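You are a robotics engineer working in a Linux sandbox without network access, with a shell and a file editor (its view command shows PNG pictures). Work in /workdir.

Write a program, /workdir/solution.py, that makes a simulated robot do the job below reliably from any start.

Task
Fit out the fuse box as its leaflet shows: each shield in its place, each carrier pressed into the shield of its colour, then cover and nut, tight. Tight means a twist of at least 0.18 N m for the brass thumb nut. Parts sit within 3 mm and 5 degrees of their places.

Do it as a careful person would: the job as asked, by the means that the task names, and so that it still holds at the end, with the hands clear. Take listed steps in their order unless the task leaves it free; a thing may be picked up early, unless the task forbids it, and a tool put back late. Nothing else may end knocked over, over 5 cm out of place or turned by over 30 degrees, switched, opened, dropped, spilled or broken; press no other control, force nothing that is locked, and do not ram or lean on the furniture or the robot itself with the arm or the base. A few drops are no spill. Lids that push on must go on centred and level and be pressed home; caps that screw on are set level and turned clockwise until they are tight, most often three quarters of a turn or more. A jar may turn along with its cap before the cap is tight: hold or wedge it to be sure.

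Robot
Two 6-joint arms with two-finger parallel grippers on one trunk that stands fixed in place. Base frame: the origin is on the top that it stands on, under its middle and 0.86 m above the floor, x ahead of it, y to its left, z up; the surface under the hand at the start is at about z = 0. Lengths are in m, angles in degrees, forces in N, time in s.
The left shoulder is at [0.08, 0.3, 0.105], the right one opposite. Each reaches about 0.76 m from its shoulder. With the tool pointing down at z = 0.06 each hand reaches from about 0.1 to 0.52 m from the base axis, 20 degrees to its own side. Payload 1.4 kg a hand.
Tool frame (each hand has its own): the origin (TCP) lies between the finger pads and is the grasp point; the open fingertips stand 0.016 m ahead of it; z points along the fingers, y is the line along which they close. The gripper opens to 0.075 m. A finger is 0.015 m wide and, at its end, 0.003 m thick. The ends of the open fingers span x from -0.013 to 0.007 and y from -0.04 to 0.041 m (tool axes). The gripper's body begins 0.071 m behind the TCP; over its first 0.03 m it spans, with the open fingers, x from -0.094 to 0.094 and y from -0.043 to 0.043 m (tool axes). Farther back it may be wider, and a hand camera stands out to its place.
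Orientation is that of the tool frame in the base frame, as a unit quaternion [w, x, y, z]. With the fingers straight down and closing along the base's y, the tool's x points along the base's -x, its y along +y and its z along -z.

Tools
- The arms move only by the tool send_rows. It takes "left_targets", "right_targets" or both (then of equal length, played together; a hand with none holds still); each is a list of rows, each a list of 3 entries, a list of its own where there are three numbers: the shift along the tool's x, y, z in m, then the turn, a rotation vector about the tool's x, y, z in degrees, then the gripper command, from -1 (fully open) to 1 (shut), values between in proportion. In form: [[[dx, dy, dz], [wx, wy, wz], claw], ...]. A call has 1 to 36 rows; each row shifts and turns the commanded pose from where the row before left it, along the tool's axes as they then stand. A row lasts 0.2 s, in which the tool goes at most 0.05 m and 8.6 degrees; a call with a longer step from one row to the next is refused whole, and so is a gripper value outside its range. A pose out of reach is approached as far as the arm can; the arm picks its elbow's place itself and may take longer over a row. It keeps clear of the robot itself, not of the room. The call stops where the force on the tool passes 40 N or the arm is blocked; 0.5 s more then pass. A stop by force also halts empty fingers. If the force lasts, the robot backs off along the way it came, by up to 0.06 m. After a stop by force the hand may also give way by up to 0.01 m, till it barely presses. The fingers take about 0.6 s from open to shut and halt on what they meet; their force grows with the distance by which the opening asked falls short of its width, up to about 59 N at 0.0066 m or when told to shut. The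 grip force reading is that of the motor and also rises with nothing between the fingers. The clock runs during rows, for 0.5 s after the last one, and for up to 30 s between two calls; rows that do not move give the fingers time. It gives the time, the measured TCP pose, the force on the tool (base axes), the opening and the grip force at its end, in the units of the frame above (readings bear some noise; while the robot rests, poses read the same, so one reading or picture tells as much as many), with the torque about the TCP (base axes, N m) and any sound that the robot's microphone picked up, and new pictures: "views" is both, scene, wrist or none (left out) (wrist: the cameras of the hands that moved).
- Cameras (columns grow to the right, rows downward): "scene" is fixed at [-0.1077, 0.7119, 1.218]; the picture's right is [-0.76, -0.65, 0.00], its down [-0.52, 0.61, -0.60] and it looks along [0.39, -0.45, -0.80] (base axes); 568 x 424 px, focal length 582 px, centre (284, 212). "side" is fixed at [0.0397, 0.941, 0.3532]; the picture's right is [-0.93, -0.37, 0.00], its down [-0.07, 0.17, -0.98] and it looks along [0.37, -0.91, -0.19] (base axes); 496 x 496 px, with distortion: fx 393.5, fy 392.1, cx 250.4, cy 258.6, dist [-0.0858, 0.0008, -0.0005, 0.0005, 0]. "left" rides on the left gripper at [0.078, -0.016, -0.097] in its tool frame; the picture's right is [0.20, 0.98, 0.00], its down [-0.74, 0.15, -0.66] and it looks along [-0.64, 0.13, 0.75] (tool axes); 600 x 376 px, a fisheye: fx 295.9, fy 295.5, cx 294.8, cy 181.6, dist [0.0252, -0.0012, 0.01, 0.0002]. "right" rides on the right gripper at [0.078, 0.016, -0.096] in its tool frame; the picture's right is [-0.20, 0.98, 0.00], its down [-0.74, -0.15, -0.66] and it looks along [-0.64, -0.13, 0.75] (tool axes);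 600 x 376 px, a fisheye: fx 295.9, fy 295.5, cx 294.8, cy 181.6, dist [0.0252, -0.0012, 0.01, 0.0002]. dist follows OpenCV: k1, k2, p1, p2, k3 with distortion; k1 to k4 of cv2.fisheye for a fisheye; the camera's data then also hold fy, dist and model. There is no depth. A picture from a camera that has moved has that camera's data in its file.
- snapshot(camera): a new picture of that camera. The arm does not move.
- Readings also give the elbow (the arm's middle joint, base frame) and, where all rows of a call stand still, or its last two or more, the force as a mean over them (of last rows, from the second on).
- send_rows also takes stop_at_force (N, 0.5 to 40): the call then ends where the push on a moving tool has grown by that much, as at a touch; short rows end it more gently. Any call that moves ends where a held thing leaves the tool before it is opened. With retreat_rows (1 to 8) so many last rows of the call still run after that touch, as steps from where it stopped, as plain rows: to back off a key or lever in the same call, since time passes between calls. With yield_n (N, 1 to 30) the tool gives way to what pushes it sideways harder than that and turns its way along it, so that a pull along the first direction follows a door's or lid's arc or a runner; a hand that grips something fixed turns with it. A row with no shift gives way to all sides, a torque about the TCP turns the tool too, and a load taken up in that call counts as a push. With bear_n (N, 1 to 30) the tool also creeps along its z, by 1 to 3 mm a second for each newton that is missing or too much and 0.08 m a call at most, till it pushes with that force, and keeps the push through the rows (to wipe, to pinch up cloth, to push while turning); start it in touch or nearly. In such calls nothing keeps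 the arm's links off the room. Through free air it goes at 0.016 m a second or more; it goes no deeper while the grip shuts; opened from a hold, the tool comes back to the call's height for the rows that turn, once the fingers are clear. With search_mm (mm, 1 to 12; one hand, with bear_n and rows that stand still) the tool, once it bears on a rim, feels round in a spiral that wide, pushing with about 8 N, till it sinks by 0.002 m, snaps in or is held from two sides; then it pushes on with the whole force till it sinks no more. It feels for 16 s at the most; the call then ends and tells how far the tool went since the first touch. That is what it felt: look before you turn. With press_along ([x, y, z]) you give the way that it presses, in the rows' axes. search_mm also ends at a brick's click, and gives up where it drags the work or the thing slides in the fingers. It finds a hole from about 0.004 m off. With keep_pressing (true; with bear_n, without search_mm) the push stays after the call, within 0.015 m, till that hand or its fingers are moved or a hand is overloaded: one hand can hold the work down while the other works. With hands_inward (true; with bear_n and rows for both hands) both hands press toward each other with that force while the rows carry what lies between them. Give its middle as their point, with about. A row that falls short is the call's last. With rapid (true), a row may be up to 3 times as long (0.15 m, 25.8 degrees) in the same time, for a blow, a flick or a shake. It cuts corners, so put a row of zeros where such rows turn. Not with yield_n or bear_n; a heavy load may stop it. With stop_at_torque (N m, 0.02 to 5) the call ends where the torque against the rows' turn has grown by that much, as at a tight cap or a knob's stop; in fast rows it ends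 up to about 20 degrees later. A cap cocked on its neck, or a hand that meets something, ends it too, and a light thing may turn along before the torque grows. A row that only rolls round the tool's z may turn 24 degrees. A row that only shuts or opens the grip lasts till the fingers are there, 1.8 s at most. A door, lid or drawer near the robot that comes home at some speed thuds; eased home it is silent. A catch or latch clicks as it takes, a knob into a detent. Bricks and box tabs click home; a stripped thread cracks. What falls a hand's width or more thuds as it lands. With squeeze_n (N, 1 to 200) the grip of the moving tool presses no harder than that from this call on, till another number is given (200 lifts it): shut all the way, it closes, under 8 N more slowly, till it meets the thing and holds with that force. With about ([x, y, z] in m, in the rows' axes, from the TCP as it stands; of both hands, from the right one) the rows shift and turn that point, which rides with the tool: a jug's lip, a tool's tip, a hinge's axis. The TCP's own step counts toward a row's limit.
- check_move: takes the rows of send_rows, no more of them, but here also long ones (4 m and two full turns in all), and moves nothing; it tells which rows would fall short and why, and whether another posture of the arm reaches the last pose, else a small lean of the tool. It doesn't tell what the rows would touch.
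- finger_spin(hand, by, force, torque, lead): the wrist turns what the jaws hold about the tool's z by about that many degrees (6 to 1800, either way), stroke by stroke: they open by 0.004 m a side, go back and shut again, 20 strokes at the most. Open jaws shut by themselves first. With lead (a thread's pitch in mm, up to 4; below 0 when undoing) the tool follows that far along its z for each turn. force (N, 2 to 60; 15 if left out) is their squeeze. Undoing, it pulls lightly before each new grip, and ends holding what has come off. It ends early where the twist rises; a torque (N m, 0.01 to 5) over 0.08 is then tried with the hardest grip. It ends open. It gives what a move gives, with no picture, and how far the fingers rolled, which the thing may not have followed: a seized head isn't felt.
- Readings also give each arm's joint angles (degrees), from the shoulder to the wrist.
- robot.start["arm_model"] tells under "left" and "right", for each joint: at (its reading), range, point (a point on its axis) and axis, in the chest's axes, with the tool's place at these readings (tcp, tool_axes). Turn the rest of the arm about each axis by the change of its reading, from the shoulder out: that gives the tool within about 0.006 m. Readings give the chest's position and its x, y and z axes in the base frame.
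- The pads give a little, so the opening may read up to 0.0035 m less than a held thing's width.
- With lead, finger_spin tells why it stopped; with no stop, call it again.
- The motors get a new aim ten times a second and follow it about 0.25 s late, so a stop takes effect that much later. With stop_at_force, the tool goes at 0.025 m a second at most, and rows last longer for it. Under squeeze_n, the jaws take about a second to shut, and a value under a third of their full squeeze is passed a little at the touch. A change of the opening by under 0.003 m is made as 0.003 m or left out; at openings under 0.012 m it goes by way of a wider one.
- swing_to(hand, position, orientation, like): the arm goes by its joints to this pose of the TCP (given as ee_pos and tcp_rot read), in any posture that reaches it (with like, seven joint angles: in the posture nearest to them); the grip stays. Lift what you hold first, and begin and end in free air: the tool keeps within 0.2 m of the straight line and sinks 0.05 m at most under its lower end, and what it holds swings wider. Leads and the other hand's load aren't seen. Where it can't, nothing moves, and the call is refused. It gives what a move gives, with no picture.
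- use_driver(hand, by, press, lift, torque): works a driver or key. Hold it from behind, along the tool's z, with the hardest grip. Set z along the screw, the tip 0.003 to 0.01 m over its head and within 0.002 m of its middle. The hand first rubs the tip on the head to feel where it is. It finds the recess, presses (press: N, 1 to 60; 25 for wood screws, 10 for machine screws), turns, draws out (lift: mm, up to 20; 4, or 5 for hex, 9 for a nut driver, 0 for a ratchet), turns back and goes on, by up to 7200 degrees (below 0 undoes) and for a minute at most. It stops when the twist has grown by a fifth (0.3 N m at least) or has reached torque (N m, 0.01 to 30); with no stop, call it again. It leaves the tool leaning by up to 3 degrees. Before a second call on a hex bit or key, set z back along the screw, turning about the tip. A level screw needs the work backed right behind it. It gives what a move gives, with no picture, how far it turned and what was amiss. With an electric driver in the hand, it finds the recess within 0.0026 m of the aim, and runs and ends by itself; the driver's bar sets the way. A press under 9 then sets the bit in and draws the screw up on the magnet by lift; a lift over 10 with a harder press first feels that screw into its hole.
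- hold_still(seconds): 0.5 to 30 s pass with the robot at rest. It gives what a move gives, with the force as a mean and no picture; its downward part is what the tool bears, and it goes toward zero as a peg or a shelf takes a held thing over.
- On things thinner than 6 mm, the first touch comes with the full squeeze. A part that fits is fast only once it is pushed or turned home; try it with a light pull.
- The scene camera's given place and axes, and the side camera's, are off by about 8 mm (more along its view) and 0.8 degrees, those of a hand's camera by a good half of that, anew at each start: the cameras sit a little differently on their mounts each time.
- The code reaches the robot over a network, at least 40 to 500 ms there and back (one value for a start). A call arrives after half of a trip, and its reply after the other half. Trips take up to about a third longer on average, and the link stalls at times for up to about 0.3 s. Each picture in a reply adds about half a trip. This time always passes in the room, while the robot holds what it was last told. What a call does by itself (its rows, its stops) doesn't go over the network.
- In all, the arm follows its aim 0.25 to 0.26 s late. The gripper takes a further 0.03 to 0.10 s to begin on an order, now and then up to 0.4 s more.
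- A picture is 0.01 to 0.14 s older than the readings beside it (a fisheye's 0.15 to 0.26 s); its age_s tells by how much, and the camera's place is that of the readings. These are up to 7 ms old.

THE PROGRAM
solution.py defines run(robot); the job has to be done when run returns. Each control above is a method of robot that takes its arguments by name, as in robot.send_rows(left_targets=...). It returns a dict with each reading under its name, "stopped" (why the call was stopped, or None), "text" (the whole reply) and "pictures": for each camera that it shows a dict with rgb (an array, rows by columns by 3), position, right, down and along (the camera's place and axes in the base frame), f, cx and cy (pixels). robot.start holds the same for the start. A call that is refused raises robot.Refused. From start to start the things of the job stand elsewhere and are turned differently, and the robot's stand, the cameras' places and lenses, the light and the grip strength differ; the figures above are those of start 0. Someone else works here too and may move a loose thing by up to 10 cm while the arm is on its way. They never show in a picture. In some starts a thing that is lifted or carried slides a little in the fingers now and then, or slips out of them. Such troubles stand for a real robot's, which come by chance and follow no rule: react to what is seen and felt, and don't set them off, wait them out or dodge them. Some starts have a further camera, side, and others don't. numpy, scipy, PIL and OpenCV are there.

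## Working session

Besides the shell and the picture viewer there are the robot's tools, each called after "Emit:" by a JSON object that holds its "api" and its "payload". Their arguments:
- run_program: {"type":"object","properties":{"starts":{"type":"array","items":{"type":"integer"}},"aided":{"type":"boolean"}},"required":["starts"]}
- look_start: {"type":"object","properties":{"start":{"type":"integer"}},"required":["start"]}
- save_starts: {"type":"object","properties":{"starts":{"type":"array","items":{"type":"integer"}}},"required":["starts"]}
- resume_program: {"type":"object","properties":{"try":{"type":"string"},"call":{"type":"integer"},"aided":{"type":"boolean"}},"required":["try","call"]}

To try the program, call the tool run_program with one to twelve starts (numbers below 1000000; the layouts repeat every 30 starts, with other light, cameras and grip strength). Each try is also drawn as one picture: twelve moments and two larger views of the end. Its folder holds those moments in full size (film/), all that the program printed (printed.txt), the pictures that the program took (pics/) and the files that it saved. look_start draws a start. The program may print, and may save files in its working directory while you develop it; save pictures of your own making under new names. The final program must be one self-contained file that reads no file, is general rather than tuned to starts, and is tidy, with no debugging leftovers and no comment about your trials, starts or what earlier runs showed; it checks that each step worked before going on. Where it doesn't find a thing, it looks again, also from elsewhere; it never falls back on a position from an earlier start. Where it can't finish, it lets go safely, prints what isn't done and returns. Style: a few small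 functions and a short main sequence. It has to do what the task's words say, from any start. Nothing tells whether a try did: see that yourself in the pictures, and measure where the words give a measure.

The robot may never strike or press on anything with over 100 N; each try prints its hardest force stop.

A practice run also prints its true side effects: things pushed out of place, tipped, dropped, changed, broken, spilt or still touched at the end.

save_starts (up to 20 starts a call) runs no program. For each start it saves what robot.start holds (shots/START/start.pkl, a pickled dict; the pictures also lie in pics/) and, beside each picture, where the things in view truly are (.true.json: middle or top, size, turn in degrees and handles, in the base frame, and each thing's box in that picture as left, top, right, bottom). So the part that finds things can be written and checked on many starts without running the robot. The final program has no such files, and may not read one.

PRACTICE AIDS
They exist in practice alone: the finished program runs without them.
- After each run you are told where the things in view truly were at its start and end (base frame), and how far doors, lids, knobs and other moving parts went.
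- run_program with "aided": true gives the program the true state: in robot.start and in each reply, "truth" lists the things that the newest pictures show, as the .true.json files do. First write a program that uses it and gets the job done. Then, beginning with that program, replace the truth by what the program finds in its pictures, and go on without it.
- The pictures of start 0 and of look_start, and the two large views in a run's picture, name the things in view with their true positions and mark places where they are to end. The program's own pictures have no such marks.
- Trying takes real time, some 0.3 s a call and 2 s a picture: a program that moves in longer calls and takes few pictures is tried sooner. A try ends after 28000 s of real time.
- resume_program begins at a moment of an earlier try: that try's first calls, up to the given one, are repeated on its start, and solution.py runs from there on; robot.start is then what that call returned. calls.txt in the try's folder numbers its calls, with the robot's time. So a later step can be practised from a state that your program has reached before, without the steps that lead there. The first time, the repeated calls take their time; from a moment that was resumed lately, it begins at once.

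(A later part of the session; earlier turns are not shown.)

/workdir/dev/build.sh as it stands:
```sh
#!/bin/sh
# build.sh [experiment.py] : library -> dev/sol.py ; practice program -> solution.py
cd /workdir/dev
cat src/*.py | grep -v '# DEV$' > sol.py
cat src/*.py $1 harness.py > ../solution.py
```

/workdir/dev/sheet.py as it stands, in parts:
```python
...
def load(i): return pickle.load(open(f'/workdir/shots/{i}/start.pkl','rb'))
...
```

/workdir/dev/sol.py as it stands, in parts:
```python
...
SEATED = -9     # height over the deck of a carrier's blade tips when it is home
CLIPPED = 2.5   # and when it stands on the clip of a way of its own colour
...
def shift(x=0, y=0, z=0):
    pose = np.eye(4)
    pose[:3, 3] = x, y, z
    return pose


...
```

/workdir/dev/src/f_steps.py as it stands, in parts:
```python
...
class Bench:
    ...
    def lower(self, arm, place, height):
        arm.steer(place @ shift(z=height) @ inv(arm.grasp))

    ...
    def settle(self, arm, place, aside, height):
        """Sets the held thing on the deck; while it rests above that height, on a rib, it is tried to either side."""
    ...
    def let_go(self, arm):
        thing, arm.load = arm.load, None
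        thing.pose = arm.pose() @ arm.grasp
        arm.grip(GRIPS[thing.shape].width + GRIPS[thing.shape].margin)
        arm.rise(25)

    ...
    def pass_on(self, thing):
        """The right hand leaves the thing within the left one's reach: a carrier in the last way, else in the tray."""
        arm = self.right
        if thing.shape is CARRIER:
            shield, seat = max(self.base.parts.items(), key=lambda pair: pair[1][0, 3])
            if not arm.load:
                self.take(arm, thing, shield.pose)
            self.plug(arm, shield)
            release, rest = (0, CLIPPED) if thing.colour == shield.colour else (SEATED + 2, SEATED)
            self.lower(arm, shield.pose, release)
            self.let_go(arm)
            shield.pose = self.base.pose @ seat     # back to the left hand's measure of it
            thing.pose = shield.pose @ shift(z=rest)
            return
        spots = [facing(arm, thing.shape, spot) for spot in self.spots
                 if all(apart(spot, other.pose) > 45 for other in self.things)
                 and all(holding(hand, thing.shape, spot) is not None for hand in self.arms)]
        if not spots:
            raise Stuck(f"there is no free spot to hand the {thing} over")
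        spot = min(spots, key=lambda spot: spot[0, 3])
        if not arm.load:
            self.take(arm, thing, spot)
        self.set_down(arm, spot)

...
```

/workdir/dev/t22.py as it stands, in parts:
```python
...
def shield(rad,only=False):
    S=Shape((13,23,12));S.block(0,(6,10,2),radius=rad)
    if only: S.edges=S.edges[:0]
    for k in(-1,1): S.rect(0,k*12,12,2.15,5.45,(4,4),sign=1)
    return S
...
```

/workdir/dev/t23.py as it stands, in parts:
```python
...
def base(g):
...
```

```bash
cd /workdir/runs && cut -c1-220 028_start182/notes.txt
```

```text
[0] white carrier white shield [92.  0. -9.] [92.  0.  0.]
[1]       gap [-0.5  0.3  0. ]
[3]       gap [-0.   0.2 -0.6]
[4] STOPPED left stopped in row 21 (left hand): the force on the tool changed by as much as was asked; the commanded  0.0 [-1.9 -0.4  4.8]
[4]    pressed [ -0.8   3.3 -10.9   1.8   0.1  -0. ] [-1.9 -0.4  4.8] True
[8]     white carrier 0.58 54 [-0.4  1.1 -2.1 -2.2 -0.3  0.3]
[8] TRUE [-0.5 -0.3 -9.   0.   0. ]
[10]     base 0.71 450 [-0.4 -0.3 -0.1  0.1  0.3  0. ]
[10] take cover left tilt 0 [401.1 185.1   0. ]
[12]     cover 0.82 93 [-0.6  0.3 -0.9 -0.2  0.2 -0.1]
[13]       gap [ 0.6 -0.4 -0.5]
[14]       gap [-0.2 -0.  -0.8]
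[15]     cover 0.76 93 [-0.1 -0.   0.  -0.  -0.   0.1]
[16]       gap [ 0.6 -0.2 -0.3]
[17]       gap [-0.1  0.4 -0.7]
[18]       gap [1.  0.3 0.4]
[19]    width 58.8
[23]     held cover 0.72  [ 1.  -0.1  0.3 -0.  -0.   0.1]
[23]     base 0.00 0 [ 0.   0.  -0.   0.1  0.1  0. ]
[23]    rel [ 2.1 -1.8 56.1  0.  -0.1 -0.4] TRUE [ 3.  -2.6 55.  -1.   0. ]
[24]       gap [ 0.6  0.4 -0.5]
[25]       gap [ 0.6 -0.1  0.6]
[26]     held cover 0.68  [ 0.1 -0.1  0.  -0.  -0.1  0.1]
[26]     base 1.08 42 [-0.   0.8 -0.1  0.1  0.2  0.2]
[26]    rel [-0.2 -1.5 45.4 -0.3 -0.2 -0. ] TRUE [ 1.  -2.4 45.   0.   0. ]
[27]       gap [ 0.4  0.5 -0.4]
[28]       gap [0.1 0.2 0.7]
[29]       gap [ 0.5 -0.8  0.1]
[29]    down [-0.7 -0.4 33.9  0.1 -0.2 -0.1] [ 1.4 -1.4 -0.4] ['stops so far: 1, the hardest at 44 N']
[30]       gap [-0.1 -0.1 -0.9]
[30]    down [-0.1  0.1 28.9 -0.   0.   0.1] [ 0.7 -0.3 -1.5] ['stops so far: 1, the hardest at 44 N']
[31]       gap [ 0.4 -0.6 -0.2]
[31]    down [-0.6 -0.4 23.2 -0.2  0.1  0.3] [-0.8  0.3 -1.8] ['stops so far: 1, the hardest at 44 N']
[32]       gap [-0.1 -0.3  0.4]
[32]    down [-0.4  0.2 18.6  0.1  0.  -0. ] [ 0.6  0.3 -0.4] ['stops so far: 1, the hardest at 44 N']
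[33]       gap [ 0.3 -0.8 -0.8]
[33]    down [-0.9 -0.2 15.8  0.1  0.1  0.1] [-0.9 -0.4 -0.6] ['stops so far: 1, the hardest at 44 N']
[34]       gap [-0.5 -0.6  0.2]
[34]    down [-0.7  0.6 11.8  0.1  0.1  0.1] [ 0.  -0.7 -0.4] ['stops so far: 1, the hardest at 44 N']
[35]       gap [ 0.4 -0.2 -0.2]
[35]    down [-0.2 -0.3  6.2  0.1 -0.  -0. ] [-0.3 -0.3 -0.5] ['stops so far: 1, the hardest at 44 N']
[36]       gap [ 0.6  0.3 -0.8]
[37]    down [ 0.3 -0.6  0.8  0.1 -0.  -0. ] [1.5 0.8 3.3] ['stops so far: 1, the hardest at 44 N']
[37]    down [ 0.3 -0.6  0.8  0.1 -0.  -0. ] [1.5 0.8 3.3] ['stops so far: 1, the hardest at 44 N']
[41]     cover 0.75 83 [-0.5  0.1 -0.1 -0.  -0.  -0. ]
[41]     base 0.94 53 [-0.1 -0.5  0.1 -0.2 -0.3 -0. ]
[41] PLACED cover [-0.2 -0.4  0.5  0.3  0.2 -0. ] TRUE [ 0.1 -0.4  0.   0.   0. ]
```

```bash
cd /workdir/runs && python3 - <<'E'
import glob,re,pickle,numpy as np
np.set_printoptions(precision=1,suppress=True,linewidth=200)
for d in sorted(glob.glob('02[57]_start*')):
    L=pickle.load(open(d+'/log.pkl','rb'))
    N=open(d+'/notes.txt').read().split('\n')
    heard=[(i,'push' if 'stop_at_force' in k else n,str(r.get('heard'))[:20]) for i,(n,k,r) in enumerate(L) if r.get('heard') and not('stop_at_force' in k and 'snap' in str(r['heard']))]
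    out=[]
    for i,l in enumerate(N):
        if 'take white carrier left' in l:
            j=max(j for j in range(i) if ' down ' in N[j])
            c=int(N[j][1:N[j].index(']')])
            if 'right_targets' not in L[c][1]: continue
            z=float(N[j].split('down [')[1].split(']')[0].split()[2])
            out.append('z%.1f F%.0f,%.0f dz%.1f'%(z,L[c][2]['right_contact_force'][2],L[c+1][2]['right_contact_force'][2],1000*(L[c+1][2]['right_ee_pos'][2]-L[c][2]['right_ee_pos'][2])))
    print(d[:3],d[9:],out,heard)
E
```

```text
025 150 ['z4.8 F4,5 dz-3.4', 'z4.7 F2,4 dz-2.1'] []
025 151 ['z5.9 F3,6 dz-2.5', 'z5.8 F5,7 dz-3.0'] []
025 153 ['z5.8 F2,0 dz-2.4', 'z4.6 F4,4 dz-1.1'] []
025 157 ['z4.3 F4,5 dz-1.8', 'z4.8 F3,5 dz-2.0'] []
025 159 ['z3.7 F4,6 dz-2.5', 'z5.2 F4,5 dz-3.2'] []
025 161 ['z5.0 F4,4 dz-2.6', 'z5.5 F-2,5 dz-2.7'] []
025 163 ['z4.4 F2,4 dz-1.2', 'z4.1 F5,5 dz-3.6'] []
025 165 ['z4.4 F4,7 dz-2.2', 'z4.4 F6,7 dz-2.6'] []
025 169 ['z4.3 F-1,5 dz-2.7', 'z4.1 F5,6 dz-2.3', 'z4.1 F5,6 dz-2.3'] []
025 172 ['z4.8 F4,5 dz-2.9', 'z4.9 F5,6 dz-2.7', 'z4.9 F5,6 dz-2.7', 'z4.9 F5,6 dz-2.7', 'z4.9 F5,6 dz-2.7'] []
025 176 ['z5.4 F0,5 dz-3.2', 'z4.8 F4,5 dz-1.6'] []
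025 179 ['z5.1 F2,5 dz-3.3', 'z4.0 F4,6 dz-1.7'] []
027 180 ['z5.0 F3,5 dz-2.9', 'z4.9 F2,2 dz-2.2'] [(593, 'send_rows', 'thud')]
027 181 ['z4.7 F7,5 dz-3.0', 'z4.8 F4,5 dz-2.4'] []
027 182 ['z5.3 F4,8 dz-2.2', 'z5.4 F3,5 dz-2.8'] []
027 183 ['z5.6 F2,4 dz-4.2', 'z4.6 F4,7 dz-1.4'] []
027 184 ['z5.6 F5,4 dz-3.7', 'z4.6 F2,6 dz-1.5'] []
027 185 ['z4.5 F5,4 dz-2.6', 'z5.1 F4,2 dz-2.4'] []
027 186 [] []
027 187 ['z4.3 F4,7 dz-1.0', 'z4.5 F2,3 dz-2.3'] []
027 188 ['z5.0 F4,4 dz-3.1', 'z3.7 F6,4 dz-1.9'] []
027 189 ['z5.1 F4,5 dz-2.6', 'z4.9 F2,6 dz-1.8'] []
027 190 ['z4.9 F5,5 dz-2.7', 'z4.1 F5,4 dz-3.2'] []
027 191 ['z5.4 F2,3 dz-2.0', 'z5.3 F4,5 dz-3.0'] []
```

```bash
cd /workdir/runs && python3 - <<'E'
import glob,re,numpy as np
np.set_printoptions(precision=1,suppress=True,linewidth=200)
rows=[]
for f in sorted(glob.glob('02[57]_start*/notes.txt')):
    L=open(f).read().split('\n');side=None;n=0
    for i,l in enumerate(L):
        if ' take ' in l: side='left' if ' left ' in l else 'right';what=l.split('take ')[1].split(' '+side)[0]
        if 'PLACED' in l and 'carrier' in l: n+=1
        if ' down ' in l and side and 'carrier' in what:
            rel=[x for x in L[i-5:i] if ' rel ' in x]
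            if not rel or 'TRUE [' not in rel[-1]: continue
            v=lambda s:np.array(s.split(),float)
            a,b=map(v,re.findall(r'\[([^\]]*)\]',rel[-1])[1:3])
            d=v(re.findall(r'\[([^\]]*)\]',l)[1])
            gap=v(re.findall(r'\[([^\]]*)\]',L[i-2])[1])
            caught='caught' in L[i+1]
            rows.append((side,n,caught,b[0]-a[0],b[1]-a[1],b[3]-a[5],d[0],d[1],d[2]))
            if caught: print(f[:3],f[9:12],side,n,what,'est',a,'true',b,'gap',gap,'down',d)
for side in('left','right'):
    for n in range(6):
        r=np.array([x[2:] for x in rows if x[0]==side and x[1]==n],float)
        if len(r): print(side,n,len(r),'caught',int(r[:,0].sum()),'true-est x,y,yaw',r[:,1:4].mean(0),r[:,1:4].std(0))
E
```

```text
025 151 left 0 white carrier est [-3.9 -0.5 20.9 -0.1  4.5 -0. ] true [-1.2 -0.3 21.   0.   1. ] gap [1.3 0.3 0.6] down [-1.6 -2.6  7.8 -0.2  0.2  0.1]
025 157 right 2 red carrier est [ 1.2  0.5 19.5 -0.1 -0.3  0.1] true [ 2.6  0.9 20.   0.   0. ] gap [0.1 0.9 1.4] down [ 1.2 -0.1 10.1  0.3  0.5 -0.1]
025 161 left 0 white carrier est [ 0.2 -0.  19.8  0.1  0.5 -0.1] true [-0.7 -0.9 21.  -1.   1. ] gap [ 0.3 -1.1  0.4] down [-1.  -0.2  8.7  0.4  0.2 -0.1]
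025 163 right 5 white carrier est [ 1.2  0.8 18.7 -0.1 -0.2  0.1] true [ 0.3  1.5 17.  -0.   1. ] gap [-0.5 -0.7 -0.2] down [-0.7  0.8 11.3  0.1  0.7 -0.1]
025 176 left 4 blue carrier est [-1.4  0.5 19.9 -0.1  0.1 -0.4] true [-2.2  0.3 19.  -1.   0. ] gap [ 0.7 -0.5 -0. ] down [-2.7 -1.4  9.8  0.1  0.1 -0. ]
025 179 right 5 white carrier est [ 0.1 -1.4 17.1  0.  -0.1  0.1] true [ 1.  -1.9 17.   0.   0. ] gap [-0.9  2.1  1.1] down [ 0.7 -0.6 10.6  0.2  0.4 -0.1]
027 180 left 0 white carrier est [-0.8  0.6 20.6  0.1  0.6 -0.2] true [-1.2  0.1 21.  -1.   0. ] gap [-0.9 -0.6 -0.5] down [-2.5 -0.7  8.9  0.1 -0.1  0.3]
027 183 left 4 blue carrier est [-0.7 -0.7 20.5 -0.1  0.1 -0.6] true [-0.4 -1.4 20.   0.   1. ] gap [-0.4  0.4  0.6] down [-0.4 -1.7  9.1 -0.2  0.1  0. ]
027 183 left 4 blue carrier est [ 0.2  0.4 21.   0.2  0.1  0.4] true [ 0.6 -0.4 20.   1.   1. ] gap [-0.  -0.1  0.5] down [-1.7 -1.9  9.3 -0.2  0.6 -0.4]
027 184 left 4 blue carrier est [-0.4  0.4 20.8  0.1 -0.   0. ] true [-1.8  2.  21.   1.   0. ] gap [ 0.5  0.3 -0.4] down [-1.  -0.8 10.6  0.5 -0.  -0.3]
027 187 left 3 red carrier est [-1.   1.1 21.   0.1  0.3  0.2] true [-0.5  0.7 21.   0.   0. ] gap [ 0.9 -1.4  1.7] down [-2.4 -1.2 10.4  0.2  0.4 -0.2]
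027 188 left 4 blue carrier est [-0.1  1.3 21.1 -0.1  0.3  0.1] true [-0.3  1.5 21.  -1.   1. ] gap [0.3 0.  0. ] down [-1.8 -0.9 10.6  0.1 -0.  -0. ]
027 190 left 2 red carrier est [ 0.4  0.5 19.2  0.   0.2  0.1] true [-0.2 -0.  19.   0.   1. ] gap [ 0.2  0.6 -0.1] down [ 0.2 -1.8  8.5  0.  -0.1 -0.2]
027 191 left 0 white carrier est [ 0.1  0.3 21.6  0.2 -0.1 -0.3] true [ 0.3 -0.8 21.  -1.   3. ] gap [-0.9  0.2 -0.9] down [-0.8 -0.4  9.7  0.5  0.4 -0.2]
left 0 27 caught 4 true-est x,y,yaw [-0.5 -0.1 -0.3] [0.8 0.6 0.5]
left 1 23 caught 0 true-est x,y,yaw [-0.4 -0.  -0.2] [0.4 0.7 0.5]
left 2 24 caught 1 true-est x,y,yaw [-0.4 -0.1 -0.1] [0.6 0.6 0.5]
left 3 24 caught 1 true-est x,y,yaw [ 0.2  0.1 -0.1] [0.6 0.4 0.6]
left 4 28 caught 5 true-est x,y,yaw [-0.4 -0.1 -0.2] [0.7 0.5 0.6]
right 0 23 caught 0 true-est x,y,yaw [-0.2  0.2 -0.2] [0.6 0.7 0.6]
right 1 23 caught 0 true-est x,y,yaw [-0.3  0.  -0.3] [0.5 0.6 0.7]
right 2 24 caught 1 true-est x,y,yaw [ 0.2 -0.1 -0.1] [0.6 0.6 0.4]
right 3 23 caught 0 true-est x,y,yaw [ 0.1  0.2 -0. ] [0.7 0.7 0.4]
right 4 23 caught 0 true-est x,y,yaw [ 0.4  0.1 -0.1] [0.7 0.7 0.4]
right 5 25 caught 2 true-est x,y,yaw [0.3 0.1 0. ] [0.7 0.6 0.3]
```

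```bash
cd /workdir/dev && python3 - <<'E'
def sub(f,a,b):
    s=open(f).read();assert s.count(a)==1,(f,a,s.count(a));open(f,'w').write(s.replace(a,b))
sub('src/f_steps.py','''            release, rest = (0, CLIPPED) if thing.colour == shield.colour else (SEATED + 2, SEATED)
            self.lower(arm, shield.pose, release)
            self.let_go(arm)
            shield.pose = self.base.pose @ seat     # back to the left hand's measure of it
            thing.pose = shield.pose @ shift(z=rest)
''','''            if thing.colour != shield.colour:       # only the way's own colour meets its clip
                self.lower(arm, shield.pose, SEATED + 2)
            self.let_go(arm)
            shield.pose = self.base.pose @ seat     # back to the left hand's measure of it
            thing.pose = shield.pose @ shift(z=CLIPPED if thing.colour == shield.colour else SEATED)
''')
E
./build.sh && python3 -c "import sol" && echo ok
```

```text
ok
```

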